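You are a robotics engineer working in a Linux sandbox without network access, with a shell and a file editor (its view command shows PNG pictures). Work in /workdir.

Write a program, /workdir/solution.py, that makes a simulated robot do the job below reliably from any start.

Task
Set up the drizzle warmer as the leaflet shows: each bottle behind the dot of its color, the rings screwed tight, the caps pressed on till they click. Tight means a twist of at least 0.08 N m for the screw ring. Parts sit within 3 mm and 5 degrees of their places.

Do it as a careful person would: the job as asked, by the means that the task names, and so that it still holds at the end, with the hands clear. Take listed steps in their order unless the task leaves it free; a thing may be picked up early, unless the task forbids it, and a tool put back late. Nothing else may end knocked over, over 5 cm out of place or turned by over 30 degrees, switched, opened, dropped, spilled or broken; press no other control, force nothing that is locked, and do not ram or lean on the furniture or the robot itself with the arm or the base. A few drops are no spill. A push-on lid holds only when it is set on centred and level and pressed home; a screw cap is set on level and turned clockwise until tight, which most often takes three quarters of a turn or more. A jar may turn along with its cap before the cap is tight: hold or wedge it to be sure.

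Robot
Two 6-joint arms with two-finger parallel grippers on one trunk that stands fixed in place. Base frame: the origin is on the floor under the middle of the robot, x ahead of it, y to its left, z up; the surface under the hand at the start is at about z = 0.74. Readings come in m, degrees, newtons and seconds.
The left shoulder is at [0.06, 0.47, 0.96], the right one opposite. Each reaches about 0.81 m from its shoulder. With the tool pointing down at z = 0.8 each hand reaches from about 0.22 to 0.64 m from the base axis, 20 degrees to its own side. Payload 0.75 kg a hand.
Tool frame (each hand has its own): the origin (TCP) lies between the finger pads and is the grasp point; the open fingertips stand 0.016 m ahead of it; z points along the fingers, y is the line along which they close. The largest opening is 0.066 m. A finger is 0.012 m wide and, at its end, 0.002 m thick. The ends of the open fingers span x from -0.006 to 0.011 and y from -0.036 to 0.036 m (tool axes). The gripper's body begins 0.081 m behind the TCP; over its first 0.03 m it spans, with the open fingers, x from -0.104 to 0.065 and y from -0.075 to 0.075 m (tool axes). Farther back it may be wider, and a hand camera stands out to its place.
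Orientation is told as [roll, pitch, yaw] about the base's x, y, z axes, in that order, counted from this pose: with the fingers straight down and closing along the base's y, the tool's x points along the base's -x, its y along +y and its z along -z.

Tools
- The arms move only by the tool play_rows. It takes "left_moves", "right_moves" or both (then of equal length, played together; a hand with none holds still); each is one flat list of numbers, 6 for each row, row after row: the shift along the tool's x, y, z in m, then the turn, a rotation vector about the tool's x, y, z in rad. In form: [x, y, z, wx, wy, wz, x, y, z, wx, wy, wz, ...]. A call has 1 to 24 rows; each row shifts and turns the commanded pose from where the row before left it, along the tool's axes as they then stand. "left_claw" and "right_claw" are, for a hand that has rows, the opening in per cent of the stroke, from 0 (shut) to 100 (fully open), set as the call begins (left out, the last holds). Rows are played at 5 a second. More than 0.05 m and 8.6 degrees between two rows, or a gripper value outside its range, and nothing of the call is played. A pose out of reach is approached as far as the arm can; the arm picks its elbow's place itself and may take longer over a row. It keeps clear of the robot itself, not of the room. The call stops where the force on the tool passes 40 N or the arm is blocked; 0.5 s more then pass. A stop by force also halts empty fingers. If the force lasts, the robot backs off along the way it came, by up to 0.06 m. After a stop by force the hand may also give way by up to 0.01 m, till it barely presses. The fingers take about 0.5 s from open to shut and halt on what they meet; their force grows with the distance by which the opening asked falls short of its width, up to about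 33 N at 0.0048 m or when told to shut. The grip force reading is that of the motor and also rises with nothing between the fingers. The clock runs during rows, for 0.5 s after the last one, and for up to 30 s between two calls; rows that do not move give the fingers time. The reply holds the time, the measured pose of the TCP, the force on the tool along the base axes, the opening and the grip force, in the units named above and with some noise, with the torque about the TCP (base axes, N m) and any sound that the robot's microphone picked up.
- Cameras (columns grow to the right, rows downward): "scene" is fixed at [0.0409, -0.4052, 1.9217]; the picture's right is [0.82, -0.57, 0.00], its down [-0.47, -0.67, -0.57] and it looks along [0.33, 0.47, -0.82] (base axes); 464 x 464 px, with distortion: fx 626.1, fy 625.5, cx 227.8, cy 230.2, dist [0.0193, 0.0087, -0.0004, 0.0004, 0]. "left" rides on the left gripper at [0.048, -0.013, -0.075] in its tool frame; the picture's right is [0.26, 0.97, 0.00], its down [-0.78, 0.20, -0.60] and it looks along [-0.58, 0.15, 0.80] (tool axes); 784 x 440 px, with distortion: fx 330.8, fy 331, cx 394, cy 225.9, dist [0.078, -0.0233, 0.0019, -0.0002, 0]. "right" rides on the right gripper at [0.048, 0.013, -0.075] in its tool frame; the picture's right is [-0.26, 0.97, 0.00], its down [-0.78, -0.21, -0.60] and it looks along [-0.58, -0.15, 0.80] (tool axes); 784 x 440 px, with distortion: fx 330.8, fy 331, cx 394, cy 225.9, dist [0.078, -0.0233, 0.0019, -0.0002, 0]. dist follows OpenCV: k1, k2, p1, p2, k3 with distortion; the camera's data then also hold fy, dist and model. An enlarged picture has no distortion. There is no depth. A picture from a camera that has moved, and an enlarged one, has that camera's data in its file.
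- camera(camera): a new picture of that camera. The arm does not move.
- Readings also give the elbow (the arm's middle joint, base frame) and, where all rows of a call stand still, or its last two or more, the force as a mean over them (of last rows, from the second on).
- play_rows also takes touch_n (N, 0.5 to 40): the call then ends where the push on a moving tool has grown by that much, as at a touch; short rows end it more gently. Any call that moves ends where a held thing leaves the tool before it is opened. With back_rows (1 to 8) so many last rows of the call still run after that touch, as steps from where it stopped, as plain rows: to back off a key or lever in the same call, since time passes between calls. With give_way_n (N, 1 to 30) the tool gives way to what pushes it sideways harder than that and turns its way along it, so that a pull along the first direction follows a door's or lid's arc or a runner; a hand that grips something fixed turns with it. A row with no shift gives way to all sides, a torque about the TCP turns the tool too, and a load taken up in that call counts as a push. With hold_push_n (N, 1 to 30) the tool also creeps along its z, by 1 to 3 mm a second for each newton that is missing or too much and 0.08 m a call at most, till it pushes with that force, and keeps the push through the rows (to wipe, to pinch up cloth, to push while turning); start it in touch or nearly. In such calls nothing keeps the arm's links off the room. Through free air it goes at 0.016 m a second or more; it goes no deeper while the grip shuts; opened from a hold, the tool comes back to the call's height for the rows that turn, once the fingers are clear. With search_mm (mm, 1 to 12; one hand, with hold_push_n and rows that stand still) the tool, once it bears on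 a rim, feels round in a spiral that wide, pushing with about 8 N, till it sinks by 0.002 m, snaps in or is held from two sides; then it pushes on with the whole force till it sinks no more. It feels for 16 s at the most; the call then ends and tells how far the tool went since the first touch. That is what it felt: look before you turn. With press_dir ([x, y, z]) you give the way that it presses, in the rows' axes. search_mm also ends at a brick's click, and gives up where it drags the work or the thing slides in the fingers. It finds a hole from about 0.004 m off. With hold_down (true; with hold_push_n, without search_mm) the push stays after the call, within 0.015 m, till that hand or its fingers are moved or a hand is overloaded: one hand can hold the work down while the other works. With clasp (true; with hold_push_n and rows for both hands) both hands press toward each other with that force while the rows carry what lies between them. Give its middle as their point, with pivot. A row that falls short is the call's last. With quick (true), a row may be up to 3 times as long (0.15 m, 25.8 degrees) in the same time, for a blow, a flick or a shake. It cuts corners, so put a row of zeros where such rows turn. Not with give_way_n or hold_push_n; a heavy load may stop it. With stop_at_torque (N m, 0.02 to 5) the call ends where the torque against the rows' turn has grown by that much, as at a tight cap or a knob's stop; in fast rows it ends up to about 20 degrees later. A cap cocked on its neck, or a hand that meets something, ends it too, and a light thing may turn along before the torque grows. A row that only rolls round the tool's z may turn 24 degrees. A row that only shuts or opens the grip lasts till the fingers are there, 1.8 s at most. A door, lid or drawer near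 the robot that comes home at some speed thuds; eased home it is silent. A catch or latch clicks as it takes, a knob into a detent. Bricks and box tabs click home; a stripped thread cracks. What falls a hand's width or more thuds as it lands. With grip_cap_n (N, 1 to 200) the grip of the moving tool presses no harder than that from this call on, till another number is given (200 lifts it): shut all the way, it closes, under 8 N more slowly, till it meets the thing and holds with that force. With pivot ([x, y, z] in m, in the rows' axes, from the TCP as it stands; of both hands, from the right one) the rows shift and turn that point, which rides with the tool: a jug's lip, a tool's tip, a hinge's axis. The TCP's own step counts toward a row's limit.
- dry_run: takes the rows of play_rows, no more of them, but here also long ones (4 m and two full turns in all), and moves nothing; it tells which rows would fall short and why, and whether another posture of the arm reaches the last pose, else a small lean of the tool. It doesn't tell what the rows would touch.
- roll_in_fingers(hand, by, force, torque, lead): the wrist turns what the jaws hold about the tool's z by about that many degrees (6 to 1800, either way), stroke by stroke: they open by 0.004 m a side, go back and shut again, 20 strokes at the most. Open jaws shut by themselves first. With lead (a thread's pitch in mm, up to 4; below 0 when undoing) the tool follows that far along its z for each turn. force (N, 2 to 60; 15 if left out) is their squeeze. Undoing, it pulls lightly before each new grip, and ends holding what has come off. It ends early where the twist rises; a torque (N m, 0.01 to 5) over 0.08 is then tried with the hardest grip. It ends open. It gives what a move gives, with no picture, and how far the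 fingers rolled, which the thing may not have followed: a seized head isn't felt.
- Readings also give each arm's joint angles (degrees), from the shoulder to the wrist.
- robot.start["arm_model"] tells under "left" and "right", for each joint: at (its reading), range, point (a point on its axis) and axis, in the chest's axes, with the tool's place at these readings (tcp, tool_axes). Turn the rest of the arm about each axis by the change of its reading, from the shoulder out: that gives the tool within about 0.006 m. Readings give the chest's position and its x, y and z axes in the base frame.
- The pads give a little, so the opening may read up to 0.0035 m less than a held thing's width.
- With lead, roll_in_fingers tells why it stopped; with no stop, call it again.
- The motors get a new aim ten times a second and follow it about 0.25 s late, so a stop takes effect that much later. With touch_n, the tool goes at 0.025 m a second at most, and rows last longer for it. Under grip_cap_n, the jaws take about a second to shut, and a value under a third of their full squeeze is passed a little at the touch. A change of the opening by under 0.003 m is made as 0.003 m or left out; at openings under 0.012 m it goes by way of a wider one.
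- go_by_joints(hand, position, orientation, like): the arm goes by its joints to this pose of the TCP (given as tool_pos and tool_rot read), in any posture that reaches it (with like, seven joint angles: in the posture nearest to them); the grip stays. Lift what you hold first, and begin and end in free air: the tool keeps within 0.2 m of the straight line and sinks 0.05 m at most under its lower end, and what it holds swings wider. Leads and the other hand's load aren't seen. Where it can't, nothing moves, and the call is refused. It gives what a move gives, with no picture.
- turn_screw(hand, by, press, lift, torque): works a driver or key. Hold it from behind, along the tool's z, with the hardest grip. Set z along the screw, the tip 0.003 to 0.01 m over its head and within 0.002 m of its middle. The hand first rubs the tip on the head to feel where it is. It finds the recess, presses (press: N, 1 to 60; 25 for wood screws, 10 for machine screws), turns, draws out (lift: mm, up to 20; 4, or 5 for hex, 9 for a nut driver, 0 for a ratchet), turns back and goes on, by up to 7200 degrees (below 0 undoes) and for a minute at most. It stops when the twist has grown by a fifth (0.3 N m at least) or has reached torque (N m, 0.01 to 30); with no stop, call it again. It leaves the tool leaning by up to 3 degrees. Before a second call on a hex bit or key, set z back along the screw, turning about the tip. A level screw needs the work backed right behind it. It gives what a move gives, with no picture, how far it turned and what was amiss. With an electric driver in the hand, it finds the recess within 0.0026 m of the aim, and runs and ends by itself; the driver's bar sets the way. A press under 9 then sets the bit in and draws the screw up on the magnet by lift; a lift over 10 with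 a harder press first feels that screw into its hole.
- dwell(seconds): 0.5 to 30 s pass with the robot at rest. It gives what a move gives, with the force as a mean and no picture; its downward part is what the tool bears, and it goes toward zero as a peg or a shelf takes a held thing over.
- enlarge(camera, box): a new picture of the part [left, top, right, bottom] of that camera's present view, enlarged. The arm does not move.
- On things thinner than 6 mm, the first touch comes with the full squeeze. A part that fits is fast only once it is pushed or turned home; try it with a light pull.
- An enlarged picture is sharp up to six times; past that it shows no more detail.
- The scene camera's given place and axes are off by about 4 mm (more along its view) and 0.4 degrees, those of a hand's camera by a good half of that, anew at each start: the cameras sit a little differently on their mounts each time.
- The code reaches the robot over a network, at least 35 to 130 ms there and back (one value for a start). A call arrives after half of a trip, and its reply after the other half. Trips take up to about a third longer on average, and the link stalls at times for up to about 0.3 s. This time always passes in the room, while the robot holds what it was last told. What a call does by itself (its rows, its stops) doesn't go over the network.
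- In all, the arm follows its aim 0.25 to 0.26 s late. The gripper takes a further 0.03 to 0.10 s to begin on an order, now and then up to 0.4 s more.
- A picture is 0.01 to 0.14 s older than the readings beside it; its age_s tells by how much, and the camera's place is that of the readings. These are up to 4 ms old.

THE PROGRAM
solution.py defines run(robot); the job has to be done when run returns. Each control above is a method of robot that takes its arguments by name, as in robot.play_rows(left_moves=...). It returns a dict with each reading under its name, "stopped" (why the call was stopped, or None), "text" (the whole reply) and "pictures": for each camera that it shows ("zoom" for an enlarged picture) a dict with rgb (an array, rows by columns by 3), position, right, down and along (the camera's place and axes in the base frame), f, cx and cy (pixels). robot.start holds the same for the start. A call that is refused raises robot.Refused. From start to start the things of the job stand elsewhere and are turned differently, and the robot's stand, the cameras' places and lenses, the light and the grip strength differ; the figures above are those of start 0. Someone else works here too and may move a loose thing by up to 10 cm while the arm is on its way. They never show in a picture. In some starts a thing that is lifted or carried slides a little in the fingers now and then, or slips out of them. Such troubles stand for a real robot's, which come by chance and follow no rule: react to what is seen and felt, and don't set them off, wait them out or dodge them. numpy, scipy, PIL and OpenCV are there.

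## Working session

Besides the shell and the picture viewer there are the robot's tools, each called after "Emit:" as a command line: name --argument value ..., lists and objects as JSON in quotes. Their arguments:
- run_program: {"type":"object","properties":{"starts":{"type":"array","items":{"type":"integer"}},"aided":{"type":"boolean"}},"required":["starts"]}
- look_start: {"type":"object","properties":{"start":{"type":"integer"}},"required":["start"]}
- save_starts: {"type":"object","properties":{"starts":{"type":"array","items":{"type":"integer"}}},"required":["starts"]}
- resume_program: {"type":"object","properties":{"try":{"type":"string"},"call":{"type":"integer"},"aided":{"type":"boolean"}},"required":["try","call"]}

Start 0 reads:
clock: 0.0
left_tool_pos: [0.436, 0.3005, 1.004]
left_tool_rot: [0.4, 0.8, -0.1]
left_wrist_force: [0.1, -0.6, 0.9]
left_wrist_torque: [0.01, 0.03, -0.02]
left_width: 0.0659
left_grasp_force: 0.1
left_joint angles: [24.3, 11.5, 0.0, 85.8, 0.0, 83.6, 24.1]
left_elbow: [0.1679, 0.421, 1.242]
right_tool_pos: [0.2872, -0.0245, 1.0434]
right_tool_rot: [-0.8, 0.5, 0.3]
right_wrist_force: [-0.8, -0.9, -0.4]
right_wrist_torque: [-0.04, 0.0, 0.01]
right_width: 0.0659
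right_grasp_force: 0.1
right_joint angles: [63.0, 32.0, 0.0, 46.4, 0.1, 102.5, 62.6]
right_elbow: [0.155, -0.2831, 1.183]
chest position: [-0.0, 0.0001, 0.9601]
chest axes: [[1.0, 0.0, 0.0], [0.0, 1.0, 0.0], [0.0, 0.0, 1.0]]
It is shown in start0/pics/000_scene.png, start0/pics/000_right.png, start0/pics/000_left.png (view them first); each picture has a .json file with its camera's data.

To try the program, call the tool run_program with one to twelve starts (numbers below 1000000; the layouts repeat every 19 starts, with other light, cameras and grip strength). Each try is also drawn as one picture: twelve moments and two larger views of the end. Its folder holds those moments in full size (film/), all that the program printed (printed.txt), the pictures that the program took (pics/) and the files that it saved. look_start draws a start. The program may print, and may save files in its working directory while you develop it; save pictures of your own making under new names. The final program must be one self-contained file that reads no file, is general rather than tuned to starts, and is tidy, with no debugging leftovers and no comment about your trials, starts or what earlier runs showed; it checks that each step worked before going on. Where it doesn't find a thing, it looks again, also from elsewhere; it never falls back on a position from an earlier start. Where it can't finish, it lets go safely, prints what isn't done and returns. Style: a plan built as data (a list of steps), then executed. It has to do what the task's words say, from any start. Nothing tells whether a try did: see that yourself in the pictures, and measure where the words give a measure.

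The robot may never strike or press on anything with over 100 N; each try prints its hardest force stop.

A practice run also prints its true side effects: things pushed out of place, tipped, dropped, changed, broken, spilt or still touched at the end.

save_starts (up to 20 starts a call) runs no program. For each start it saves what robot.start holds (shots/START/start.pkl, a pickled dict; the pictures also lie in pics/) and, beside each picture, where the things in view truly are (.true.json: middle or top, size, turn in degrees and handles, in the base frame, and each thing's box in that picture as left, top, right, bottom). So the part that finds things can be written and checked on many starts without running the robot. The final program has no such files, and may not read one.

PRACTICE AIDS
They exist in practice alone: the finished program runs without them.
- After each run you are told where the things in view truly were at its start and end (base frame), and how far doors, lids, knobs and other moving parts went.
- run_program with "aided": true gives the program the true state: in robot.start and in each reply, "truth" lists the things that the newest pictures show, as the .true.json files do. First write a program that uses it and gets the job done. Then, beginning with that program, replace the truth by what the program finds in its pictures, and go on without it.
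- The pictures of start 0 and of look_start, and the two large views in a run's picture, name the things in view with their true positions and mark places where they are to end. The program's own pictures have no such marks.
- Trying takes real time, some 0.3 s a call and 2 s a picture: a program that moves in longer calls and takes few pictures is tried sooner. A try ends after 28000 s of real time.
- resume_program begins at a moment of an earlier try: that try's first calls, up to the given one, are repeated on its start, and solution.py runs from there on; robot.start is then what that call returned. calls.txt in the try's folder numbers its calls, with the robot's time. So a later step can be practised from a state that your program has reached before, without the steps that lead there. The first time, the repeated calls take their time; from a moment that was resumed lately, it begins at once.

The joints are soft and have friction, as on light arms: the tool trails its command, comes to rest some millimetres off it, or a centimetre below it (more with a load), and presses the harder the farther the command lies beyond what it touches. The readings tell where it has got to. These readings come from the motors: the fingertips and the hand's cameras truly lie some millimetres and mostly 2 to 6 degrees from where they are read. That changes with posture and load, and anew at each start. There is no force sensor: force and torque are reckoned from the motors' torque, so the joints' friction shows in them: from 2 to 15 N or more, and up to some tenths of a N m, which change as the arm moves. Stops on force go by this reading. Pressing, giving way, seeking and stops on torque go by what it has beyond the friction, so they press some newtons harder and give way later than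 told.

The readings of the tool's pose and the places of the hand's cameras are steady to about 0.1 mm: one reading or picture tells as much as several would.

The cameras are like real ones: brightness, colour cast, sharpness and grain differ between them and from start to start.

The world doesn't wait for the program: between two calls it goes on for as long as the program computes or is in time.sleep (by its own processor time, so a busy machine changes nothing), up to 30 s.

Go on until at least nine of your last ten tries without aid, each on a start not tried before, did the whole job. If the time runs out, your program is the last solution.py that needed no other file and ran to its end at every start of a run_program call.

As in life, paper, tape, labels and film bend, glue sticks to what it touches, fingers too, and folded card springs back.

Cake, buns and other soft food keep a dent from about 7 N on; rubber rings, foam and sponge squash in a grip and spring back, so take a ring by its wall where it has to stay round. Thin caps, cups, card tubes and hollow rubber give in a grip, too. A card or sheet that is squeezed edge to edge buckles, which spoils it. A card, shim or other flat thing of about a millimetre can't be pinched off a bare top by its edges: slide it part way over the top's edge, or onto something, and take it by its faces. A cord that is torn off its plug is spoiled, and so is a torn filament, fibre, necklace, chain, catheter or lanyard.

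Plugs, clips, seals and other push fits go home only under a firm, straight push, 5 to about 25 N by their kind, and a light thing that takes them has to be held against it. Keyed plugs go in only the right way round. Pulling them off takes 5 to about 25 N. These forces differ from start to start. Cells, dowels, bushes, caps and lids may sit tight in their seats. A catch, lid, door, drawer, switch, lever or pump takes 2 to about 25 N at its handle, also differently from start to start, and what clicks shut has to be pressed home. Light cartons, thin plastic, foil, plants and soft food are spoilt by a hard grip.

```bash
cd /workdir; ls -laR . | head -50; cat start0/pics/*.json; nproc; free -g; python -V
```

```text
.:
total 16
drwxr-xr-x  4 agent agent 4096 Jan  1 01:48 .
drwxr-xr-x 22 root  root  4096 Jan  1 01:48 ..
drwxr-xr-x  2 agent agent 4096 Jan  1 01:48 pics
drwxr-xr-x  3 agent agent 4096 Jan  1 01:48 start0

./pics:
total 8
drwxr-xr-x 2 agent agent 4096 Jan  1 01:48 .
drwxr-xr-x 4 agent agent 4096 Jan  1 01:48 ..

./start0:
total 12
drwxr-xr-x 3 agent agent 4096 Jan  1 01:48 .
drwxr-xr-x 4 agent agent 4096 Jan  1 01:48 ..
drwxr-xr-x 2 agent agent 4096 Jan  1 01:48 pics

./start0/pics:
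total 1296
drwxr-xr-x 2 agent agent   4096 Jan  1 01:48 .
drwxr-xr-x 3 agent agent   4096 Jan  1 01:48 ..
-rw-r--r-- 1 agent agent    272 Jan  1  1970 000_left.json
-rw-r--r-- 1 agent agent 542335 Jan  1  1970 000_left.png
-rw-r--r-- 1 agent agent    279 Jan  1  1970 000_right.json
-rw-r--r-- 1 agent agent 391537 Jan  1  1970 000_right.png
-rw-r--r-- 1 agent agent    276 Jan  1  1970 000_scene.json
-rw-r--r-- 1 agent agent 365015 Jan  1  1970 000_scene.png
{"position": [0.3883, 0.2854, 1.08], "right": [-0.2522, 0.9676, 0.011], "down": [0.7842, 0.1978, 0.5882], "along": [0.5669, 0.157, -0.8086], "f": 330.8, "cx": 394.0, "cy": 225.9, "fy": 331.0, "dist": [0.078, -0.0233, 0.0019, -0.0002, 0], "model": "radial", "age_s": 0.046}{"position": [0.2406, -0.0108, 1.1196], "right": [0.2513, 0.9678, -0.0143], "down": [0.7803, -0.1939, 0.5946], "along": [0.5726, -0.1606, -0.8039], "f": 330.8, "cx": 394.0, "cy": 225.9, "fy": 331.0, "dist": [0.078, -0.0233, 0.0019, -0.0002, 0], "model": "radial", "age_s": 0.016}{"position": [0.0409, -0.4052, 1.9217], "right": [0.821, -0.5709, 0.0], "down": [-0.4675, -0.6722, -0.5741], "along": [0.3278, 0.4713, -0.8188], "f": 626.1, "cx": 227.8, "cy": 230.2, "fy": 625.5, "dist": [0.0193, 0.0087, -0.0004, 0.0004, 0], "model": "radial", "age_s": 0.045}2
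               total        used        free      shared  buff/cache   available
Mem:               3           0           3           0           0           3
Swap:              0           0           0
Python 3.13.15
```

View /workdir/start0/pics/000_scene.png

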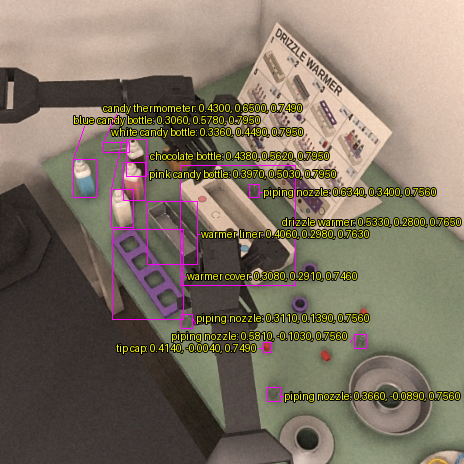

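View /workdir/start0/pics/000_right.png

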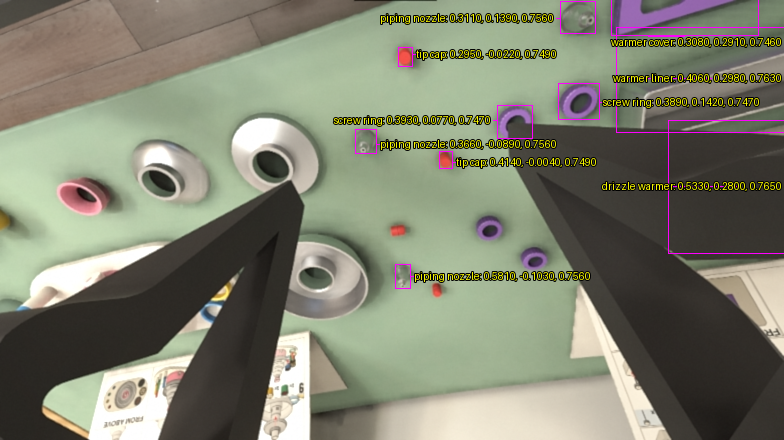

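View /workdir/start0/pics/000_left.png

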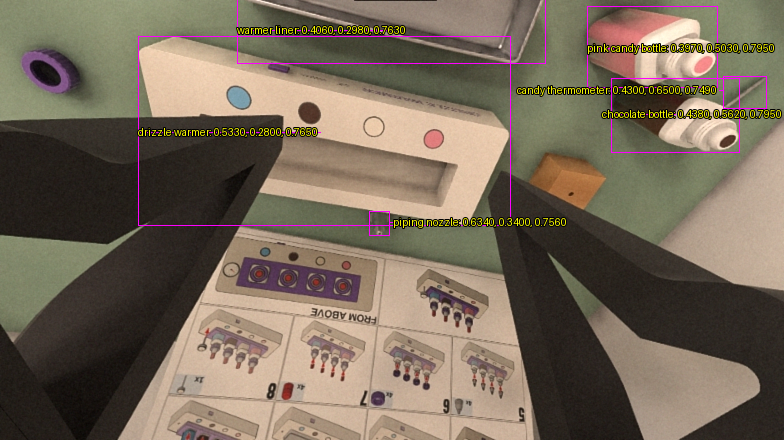

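Emit:
save_starts --starts '[0,1,2,3,4,5,6,7,8,9,10,11,12,13,14,15,16,17,18]'

```text
shots/0: start.pkl, pics/000_scene.true.json, pics/000_right.true.json, pics/000_left.true.json
shots/1: start.pkl, pics/000_scene.true.json, pics/000_right.true.json, pics/000_left.true.json
shots/2: start.pkl, pics/000_scene.true.json, pics/000_right.true.json, pics/000_left.true.json
shots/3: start.pkl, pics/000_scene.true.json, pics/000_right.true.json, pics/000_left.true.json
shots/4: start.pkl, pics/000_scene.true.json, pics/000_right.true.json, pics/000_left.true.json
shots/5: start.pkl, pics/000_scene.true.json, pics/000_right.true.json, pics/000_left.true.json
shots/6: start.pkl, pics/000_scene.true.json, pics/000_right.true.json, pics/000_left.true.json
shots/7: start.pkl, pics/000_scene.true.json, pics/000_right.true.json, pics/000_left.true.json
shots/8: start.pkl, pics/000_scene.true.json, pics/000_right.true.json, pics/000_left.true.json
shots/9: start.pkl, pics/000_scene.true.json, pics/000_right.true.json, pics/000_left.true.json
shots/10: start.pkl, pics/000_scene.true.json, pics/000_right.true.json, pics/000_left.true.json
shots/11: start.pkl, pics/000_scene.true.json, pics/000_right.true.json, pics/000_left.true.json
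shots/12: start.pkl, pics/000_scene.true.json, pics/000_right.true.json, pics/000_left.true.json
shots/13: start.pkl, pics/000_scene.true.json, pics/000_right.true.json, pics/000_left.true.json
shots/14: start.pkl, pics/000_scene.true.json, pics/000_right.true.json, pics/000_left.true.json
shots/15: start.pkl, pics/000_scene.true.json, pics/000_right.true.json, pics/000_left.true.json
shots/16: start.pkl, pics/000_scene.true.json, pics/000_right.true.json, pics/000_left.true.json
shots/17: start.pkl, pics/000_scene.true.json, pics/000_right.true.json, pics/000_left.true.json
shots/18: start.pkl, pics/000_scene.true.json, pics/000_right.true.json, pics/000_left.true.json
```

```bash
cd /workdir; ls -R shots/0; cat shots/0/pics/*.true.json; pip list 2>/dev/null
```

```text
shots/0:
pics
start.pkl

shots/0/pics:
000_left.json
000_left.png
000_left.true.json
000_right.json
000_right.png
000_right.true.json
000_scene.json
000_scene.png
000_scene.true.json
{"time_s": 0.0, "things": [{"name": "drizzle warmer", "centre": [0.533, 0.28, 0.765], "size": [0.304, 0.115, 0.05], "yaw": -90.0, "tilt": 0, "foot_top_z": [0.74, 0.79], "box": [138, 36, 510, 225]}, {"name": "warmer liner", "centre": [0.406, 0.298, 0.763], "size": [0.23, 0.05, 0.046], "yaw": 91.0, "tilt": 0, "foot_top_z": [0.74, 0.786], "box": [237, -2, 545, 63]}, {"name": "warmer cover", "centre": [0.308, 0.291, 0.746], "size": [0.238, 0.058, 0.013], "yaw": -91.0, "tilt": 0, "foot_top_z": [0.74, 0.753]}, {"name": "pink candy bottle", "centre": [0.397, 0.503, 0.795], "size": [0.036, 0.036, 0.11], "yaw": -53.0, "tilt": 0, "foot_top_z": [0.74, 0.85], "box": [587, 6, 717, 87]}, {"name": "piping nozzle", "centre": [0.581, -0.103, 0.756], "size": [0.024, 0.024, 0.033], "yaw": -163.0, "tilt": 0, "foot_top_z": [0.74, 0.773]}, {"name":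 "white candy bottle", "centre": [0.336, 0.449, 0.795], "size": [0.036, 0.036, 0.11], "yaw": 175.0, "tilt": 0, "foot_top_z": [0.74, 0.85]}, {"name": "piping nozzle", "centre": [0.366, -0.089, 0.756], "size": [0.024, 0.024, 0.033], "yaw": -1.0, "tilt": 0, "foot_top_z": [0.74, 0.773]}, {"name": "chocolate bottle", "centre": [0.438, 0.562, 0.795], "size": [0.036, 0.036, 0.11], "yaw": -93.0, "tilt": 0, "foot_top_z": [0.74, 0.85], "box": [611, 78, 739, 152]}, {"name": "piping nozzle", "centre": [0.634, 0.34, 0.756], "size": [0.024, 0.024, 0.033], "yaw": 118.0, "tilt": 0, "foot_top_z": [0.74, 0.773], "box": [369, 211, 389, 235]}, {"name": "blue candy bottle", "centre": [0.306, 0.578, 0.795], "size": [0.036, 0.036, 0.11], "yaw": -100.0, "tilt": 0, "foot_top_z": [0.74, 0.85]}, {"name": "piping nozzle", "centre": [0.311, 0.139, 0.756], "size": [0.024, 0.024, 0.033], "yaw": 145.0, "tilt": 0, "foot_top_z": [0.74, 0.773]}, {"name": "candy thermometer", "centre": [0.43, 0.65, 0.749], "size": [0.029, 0.029, 0.08], "yaw": 52.0, "tilt": 80, "foot_top_z": [0.724, 0.773], "box": [723, 76, 766, 108]}, {"name": "screw ring", "centre": [0.393, 0.077, 0.747], "size": [0.033, 0.033, 0.014], "yaw": -114.0, "tilt": 0, "foot_top_z": [0.74, 0.754]}, {"name": "tip cap", "centre": [0.414, -0.004, 0.749], "size": [0.014, 0.014, 0.019], "yaw": -55.0, "tilt": 0, "foot_top_z": [0.74, 0.759]}, {"name": "screw ring", "centre": [0.389, 0.142, 0.747], "size": [0.033, 0.033, 0.014], "yaw": -68.0, "tilt": 0, "foot_top_z": [0.74, 0.754]}, {"name": "tip cap", "centre": [0.295, -0.022, 0.749], "size": [0.014, 0.014, 0.019], "yaw": -92.0, "tilt": 0, "foot_top_z": [0.74, 0.759]}]}{"time_s": 0.0, "things": [{"name": "drizzle warmer", "centre": [0.533, 0.28, 0.765], "size": [0.304, 0.115, 0.05], "yaw": -90.0, "tilt":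 0, "foot_top_z": [0.74, 0.79], "box": [668, 120, 807, 253]}, {"name": "warmer liner", "centre": [0.406, 0.298, 0.763], "size": [0.23, 0.05, 0.046], "yaw": 91.0, "tilt": 0, "foot_top_z": [0.74, 0.786], "box": [616, 27, 807, 132]}, {"name": "warmer cover", "centre": [0.308, 0.291, 0.746], "size": [0.238, 0.058, 0.013], "yaw": -91.0, "tilt": 0, "foot_top_z": [0.74, 0.753], "box": [611, -7, 758, 35]}, {"name": "pink candy bottle", "centre": [0.397, 0.503, 0.795], "size": [0.036, 0.036, 0.11], "yaw": -53.0, "tilt": 0, "foot_top_z": [0.74, 0.85]}, {"name": "piping nozzle", "centre": [0.581, -0.103, 0.756], "size": [0.024, 0.024, 0.033], "yaw": -163.0, "tilt": 0, "foot_top_z": [0.74, 0.773], "box": [395, 264, 410, 288]}, {"name": "white candy bottle", "centre": [0.336, 0.449, 0.795], "size": [0.036, 0.036, 0.11], "yaw": 175.0, "tilt": 0, "foot_top_z": [0.74, 0.85]}, {"name": "piping nozzle", "centre": [0.366, -0.089, 0.756], "size": [0.024, 0.024, 0.033], "yaw": -1.0, "tilt": 0, "foot_top_z": [0.74, 0.773], "box": [355, 129, 376, 153]}, {"name": "chocolate bottle", "centre": [0.438, 0.562, 0.795], "size": [0.036, 0.036, 0.11], "yaw": -93.0, "tilt": 0, "foot_top_z": [0.74, 0.85]}, {"name": "piping nozzle", "centre": [0.634, 0.34, 0.756], "size": [0.024, 0.024, 0.033], "yaw": 118.0, "tilt": 0, "foot_top_z": [0.74, 0.773]}, {"name": "blue candy bottle", "centre": [0.306, 0.578, 0.795], "size": [0.036, 0.036, 0.11], "yaw": -100.0, "tilt": 0, "foot_top_z": [0.74, 0.85]}, {"name": "piping nozzle", "centre": [0.311, 0.139, 0.756], "size": [0.024, 0.024, 0.033], "yaw": 145.0, "tilt": 0, "foot_top_z": [0.74, 0.773], "box": [560, 1, 595, 33]}, {"name": "candy thermometer", "centre": [0.43, 0.65, 0.749], "size": [0.029, 0.029, 0.08], "yaw": 52.0, "tilt": 80, "foot_top_z": [0.724, 0.773]},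 {"name": "screw ring", "centre": [0.393, 0.077, 0.747], "size": [0.033, 0.033, 0.014], "yaw": -114.0, "tilt": 0, "foot_top_z": [0.74, 0.754], "box": [497, 105, 532, 138]}, {"name": "tip cap", "centre": [0.414, -0.004, 0.749], "size": [0.014, 0.014, 0.019], "yaw": -55.0, "tilt": 0, "foot_top_z": [0.74, 0.759], "box": [439, 151, 452, 168]}, {"name": "screw ring", "centre": [0.389, 0.142, 0.747], "size": [0.033, 0.033, 0.014], "yaw": -68.0, "tilt": 0, "foot_top_z": [0.74, 0.754], "box": [558, 83, 599, 119]}, {"name": "tip cap", "centre": [0.295, -0.022, 0.749], "size": [0.014, 0.014, 0.019], "yaw": -92.0, "tilt": 0, "foot_top_z": [0.74, 0.759], "box": [398, 47, 412, 66]}]}{"time_s": 0.0, "things": [{"name": "drizzle warmer", "centre": [0.533, 0.28, 0.765], "size": [0.304, 0.115, 0.05], "yaw": -90.0, "tilt": 0, "foot_top_z": [0.74, 0.79], "box": [180, 165, 295, 285]}, {"name": "warmer liner", "centre": [0.406, 0.298, 0.763], "size": [0.23, 0.05, 0.046], "yaw": 91.0, "tilt": 0, "foot_top_z": [0.74, 0.786], "box": [147, 201, 197, 264]}, {"name": "warmer cover", "centre": [0.308, 0.291, 0.746], "size": [0.238, 0.058, 0.013], "yaw": -91.0, "tilt": 0, "foot_top_z": [0.74, 0.753], "box": [112, 229, 183, 319]}, {"name": "pink candy bottle", "centre": [0.397, 0.503, 0.795], "size": [0.036, 0.036, 0.11], "yaw": -53.0, "tilt": 0, "foot_top_z": [0.74, 0.85], "box": [123, 162, 145, 200]}, {"name": "piping nozzle", "centre": [0.581, -0.103, 0.756], "size": [0.024, 0.024, 0.033], "yaw": -163.0, "tilt": 0, "foot_top_z": [0.74, 0.773], "box": [354, 334, 366, 348]}, {"name": "white candy bottle", "centre": [0.336, 0.449, 0.795], "size": [0.036, 0.036, 0.11], "yaw": 175.0, "tilt": 0, "foot_top_z": [0.74, 0.85], "box": [111, 189, 133, 227]}, {"name": "piping nozzle", "centre": [0.366, -0.089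, 0.756], "size": [0.024, 0.024, 0.033], "yaw": -1.0, "tilt": 0, "foot_top_z": [0.74, 0.773], "box": [267, 387, 280, 401]}, {"name": "chocolate bottle", "centre": [0.438, 0.562, 0.795], "size": [0.036, 0.036, 0.11], "yaw": -93.0, "tilt": 0, "foot_top_z": [0.74, 0.85], "box": [126, 139, 146, 176]}, {"name": "piping nozzle", "centre": [0.634, 0.34, 0.756], "size": [0.024, 0.024, 0.033], "yaw": 118.0, "tilt": 0, "foot_top_z": [0.74, 0.773], "box": [249, 184, 259, 197]}, {"name": "blue candy bottle", "centre": [0.306, 0.578, 0.795], "size": [0.036, 0.036, 0.11], "yaw": -100.0, "tilt": 0, "foot_top_z": [0.74, 0.85], "box": [73, 159, 96, 197]}, {"name": "piping nozzle", "centre": [0.311, 0.139, 0.756], "size": [0.024, 0.024, 0.033], "yaw": 145.0, "tilt": 0, "foot_top_z": [0.74, 0.773], "box": [181, 314, 192, 328]}, {"name": "candy thermometer", "centre": [0.43, 0.65, 0.749], "size": [0.029, 0.029, 0.08], "yaw": 52.0, "tilt": 80, "foot_top_z": [0.724, 0.773], "box": [103, 142, 129, 152]}, {"name": "screw ring", "centre": [0.393, 0.077, 0.747], "size": [0.033, 0.033, 0.014], "yaw": -114.0, "tilt": 0, "foot_top_z": [0.74, 0.754]}, {"name": "tip cap", "centre": [0.414, -0.004, 0.749], "size": [0.014, 0.014, 0.019], "yaw": -55.0, "tilt": 0, "foot_top_z": [0.74, 0.759], "box": [263, 342, 271, 352]}, {"name": "screw ring", "centre": [0.389, 0.142, 0.747], "size": [0.033, 0.033, 0.014], "yaw": -68.0, "tilt": 0, "foot_top_z": [0.74, 0.754]}, {"name": "tip cap", "centre": [0.295, -0.022, 0.749], "size": [0.014, 0.014, 0.019], "yaw": -92.0, "tilt": 0, "foot_top_z": [0.74, 0.759]}]}
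```

```bash
cd /workdir; python -c "
import pickle,numpy as np
d=pickle.load(open('shots/0/start.pkl','rb'))
for k,v in d.items():
    if k=='pictures':
        for c,p in v.items(): print(c,{a:(b.shape if a=='rgb' else b) for a,b in p.items()})
    else: print(k,':',v)
"; python -c "import numpy,scipy,cv2,PIL;print(numpy.__version__,scipy.__version__,cv2.__version__,PIL.__version__)"; python -c "import matplotlib; print(matplotlib.__version__)"; which gcc g++ cc
```

```text
stopped : None
text : clock: 0.0
left_tool_pos: [0.436, 0.3005, 1.004]
left_tool_rot: [0.4, 0.8, -0.1]
left_wrist_force: [0.1, -0.6, 0.9]
left_wrist_torque: [0.01, 0.03, -0.02]
left_width: 0.0659
left_grasp_force: 0.1
left_joint angles: [24.3, 11.5, 0.0, 85.8, 0.0, 83.6, 24.1]
left_elbow: [0.1679, 0.421, 1.242]
right_tool_pos: [0.2872, -0.0245, 1.0434]
right_tool_rot: [-0.8, 0.5, 0.3]
right_wrist_force: [-0.8, -0.9, -0.4]
right_wrist_torque: [-0.04, 0.0, 0.01]
right_width: 0.0659
right_grasp_force: 0.1
right_joint angles: [63.0, 32.0, 0.0, 46.4, 0.1, 102.5, 62.6]
right_elbow: [0.155, -0.2831, 1.183]
chest position: [-0.0, 0.0001, 0.9601]
chest axes: [[1.0, 0.0, 0.0], [0.0, 1.0, 0.0], [0.0, 0.0, 1.0]]
clock : 0.0
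left_tool_pos : [0.436, 0.3005, 1.004]
left_tool_rot : [0.4, 0.8, -0.1]
left_wrist_force : [0.1, -0.6, 0.9]
left_wrist_torque : [0.01, 0.03, -0.02]
left_width : 0.0659
left_grasp_force : 0.1
left_joint angles : [24.3, 11.5, 0.0, 85.8, 0.0, 83.6, 24.1]
left_elbow : [0.1679, 0.421, 1.242]
right_tool_pos : [0.2872, -0.0245, 1.0434]
right_tool_rot : [-0.8, 0.5, 0.3]
right_wrist_force : [-0.8, -0.9, -0.4]
right_wrist_torque : [-0.04, 0.0, 0.01]
right_width : 0.0659
right_grasp_force : 0.1
right_joint angles : [63.0, 32.0, 0.0, 46.4, 0.1, 102.5, 62.6]
right_elbow : [0.155, -0.2831, 1.183]
chest position : [-0.0, 0.0001, 0.9601]
chest axes : [[1.0, 0.0, 0.0], [0.0, 1.0, 0.0], [0.0, 0.0, 1.0]]
scene {'position': array([ 0.0409, -0.4052,  1.9217]), 'right': array([ 0.821 , -0.5709,  0.    ]), 'down': array([-0.4675, -0.6722, -0.5741]), 'along': array([ 0.3278,  0.4713, -0.8188]), 'f': 626.1, 'cx': 227.8, 'cy': 230.2, 'fy': 625.5, 'dist': array([ 0.0193,  0.0087, -0.0004,  0.0004,  0.    ]), 'model': 'radial', 'age_s': 0.045, 'rgb': (464, 464, 3)}
right {'position': array([ 0.2406, -0.0108,  1.1196]), 'right': array([ 0.2513,  0.9678, -0.0143]), 'down': array([ 0.7803, -0.1939,  0.5946]), 'along': array([ 0.5726, -0.1606, -0.8039]), 'f': 330.8, 'cx': 394.0, 'cy': 225.9, 'fy': 331.0, 'dist': array([ 0.078 , -0.0233,  0.0019, -0.0002,  0.    ]), 'model': 'radial', 'age_s': 0.016, 'rgb': (440, 784, 3)}
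left {'position': array([0.3883, 0.2854, 1.08  ]), 'right': array([-0.2522,  0.9676,  0.011 ]), 'down': array([0.7842, 0.1978, 0.5882]), 'along': array([ 0.5669,  0.157 , -0.8086]), 'f': 330.8, 'cx': 394.0, 'cy': 225.9, 'fy': 331.0, 'dist': array([ 0.078 , -0.0233,  0.0019, -0.0002,  0.    ]), 'model': 'radial', 'age_s': 0.046, 'rgb': (440, 784, 3)}
arm_model : {'left': {'at': [24.28, 11.53, 0.0, 85.8, -0.04, 83.64, 24.1], 'range': [[-175.0, 175.0], [-104.0, 70.0], [0.0, 0.0], [2.0, 178.0], [-175.0, 175.0], [-105.0, 126.0], [-175.0, 175.0]], 'point': [[0.06, 0.47, -0.048], [0.06, 0.47, 0.0], [0.06, 0.47, 0.0], [0.1678, 0.4213, 0.282], [0.3487, 0.3398, 0.2565], [0.4391, 0.299, 0.2438], [0.4375, 0.2998, 0.139]], 'axis': [[0.0, 0.0, -1.0], [0.4113, 0.9115, 0.0], [0.0, 0.0, 0.0], [0.4113, 0.9115, 0.0], [-0.9041, 0.4079, 0.1276], [0.4113, 0.9115, 0.0006], [0.0152, -0.0075, 0.9999]], 'slides': [False, False, False, False, False, False, False], 'tcp': [0.4361, 0.3005, 0.044], 'tool_axes': [[-0.9999, 0.0025, 0.0144], [0.0026, 1.0, 0.0075], [-0.0144, 0.0075, -0.9999]]}, 'right': {'at': [62.96, 31.98, 0.0, 46.43, 0.09, 102.51, 62.6], 'range': [[-175.0, 175.0], [-104.0, 70.0], [0.0, 0.0], [2.0, 178.0], [-175.0, 175.0], [-105.0, 126.0], [-175.0, 175.0]], 'point': [[0.06, -0.47, -0.0481], [0.06, -0.47, 0.0], [0.06, -0.47, 0.0], [0.1552, -0.2835, 0.2229], [0.2442, -0.109, 0.2631], [0.2888, -0.0217, 0.2832], [0.2879, -0.0232, 0.1785]], 'axis': [[0.0, 0.0, 1.0], [-0.8907, 0.4546, 0.0], [0.0, 0.0, 0.0], [-0.8907, 0.4546, 0.0], [0.4453, 0.8725, 0.2009], [-0.8908, 0.4543, 0.0015], [-0.0086, -0.0137, -0.9999]], 'slides': [False, False, False, False, False, False, False], 'tcp': [0.2871, -0.0245, 0.0835], 'tool_axes': [[-1.0, -0.0059, 0.0079], [-0.006, 0.9999, -0.0136], [-0.0078, -0.0137, -0.9999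]]}}
2.3.5 1.16.1 4.12.0 12.3.0Traceback (most recent call last):
  File "<string>", line 1, in <module>
    import matplotlib; print(matplotlib.__version__)
    ^^^^^^^^^^^^^^^^^
ModuleNotFoundError: No module named 'matplotlib'
which: no gcc in (/usr/local/sbin:/usr/local/bin:/usr/sbin:/usr/bin:/sbin:/bin)
which: no g++ in (/usr/local/sbin:/usr/local/bin:/usr/sbin:/usr/bin:/sbin:/bin)
which: no cc in (/usr/local/sbin:/usr/local/bin:/usr/sbin:/usr/bin:/sbin:/bin)
```

```bash
cd /workdir; mkdir -p tmp; python -c "
from PIL import Image
W=Image.new('RGB',(464*4,464*3))
for i in range(12):
    W.paste(Image.open(f'shots/{i}/pics/000_scene.png'),(464*(i%4),464*(i//4)))
W.save('tmp/m1.png')
W=Image.new('RGB',(464*4,464*2))
for i in range(12,19):
    W.paste(Image.open(f'shots/{i}/pics/000_scene.png'),(464*(i%4),464*((i-12)//4)))
W.save('tmp/m2.png')
"
```

```text
(no output)
```

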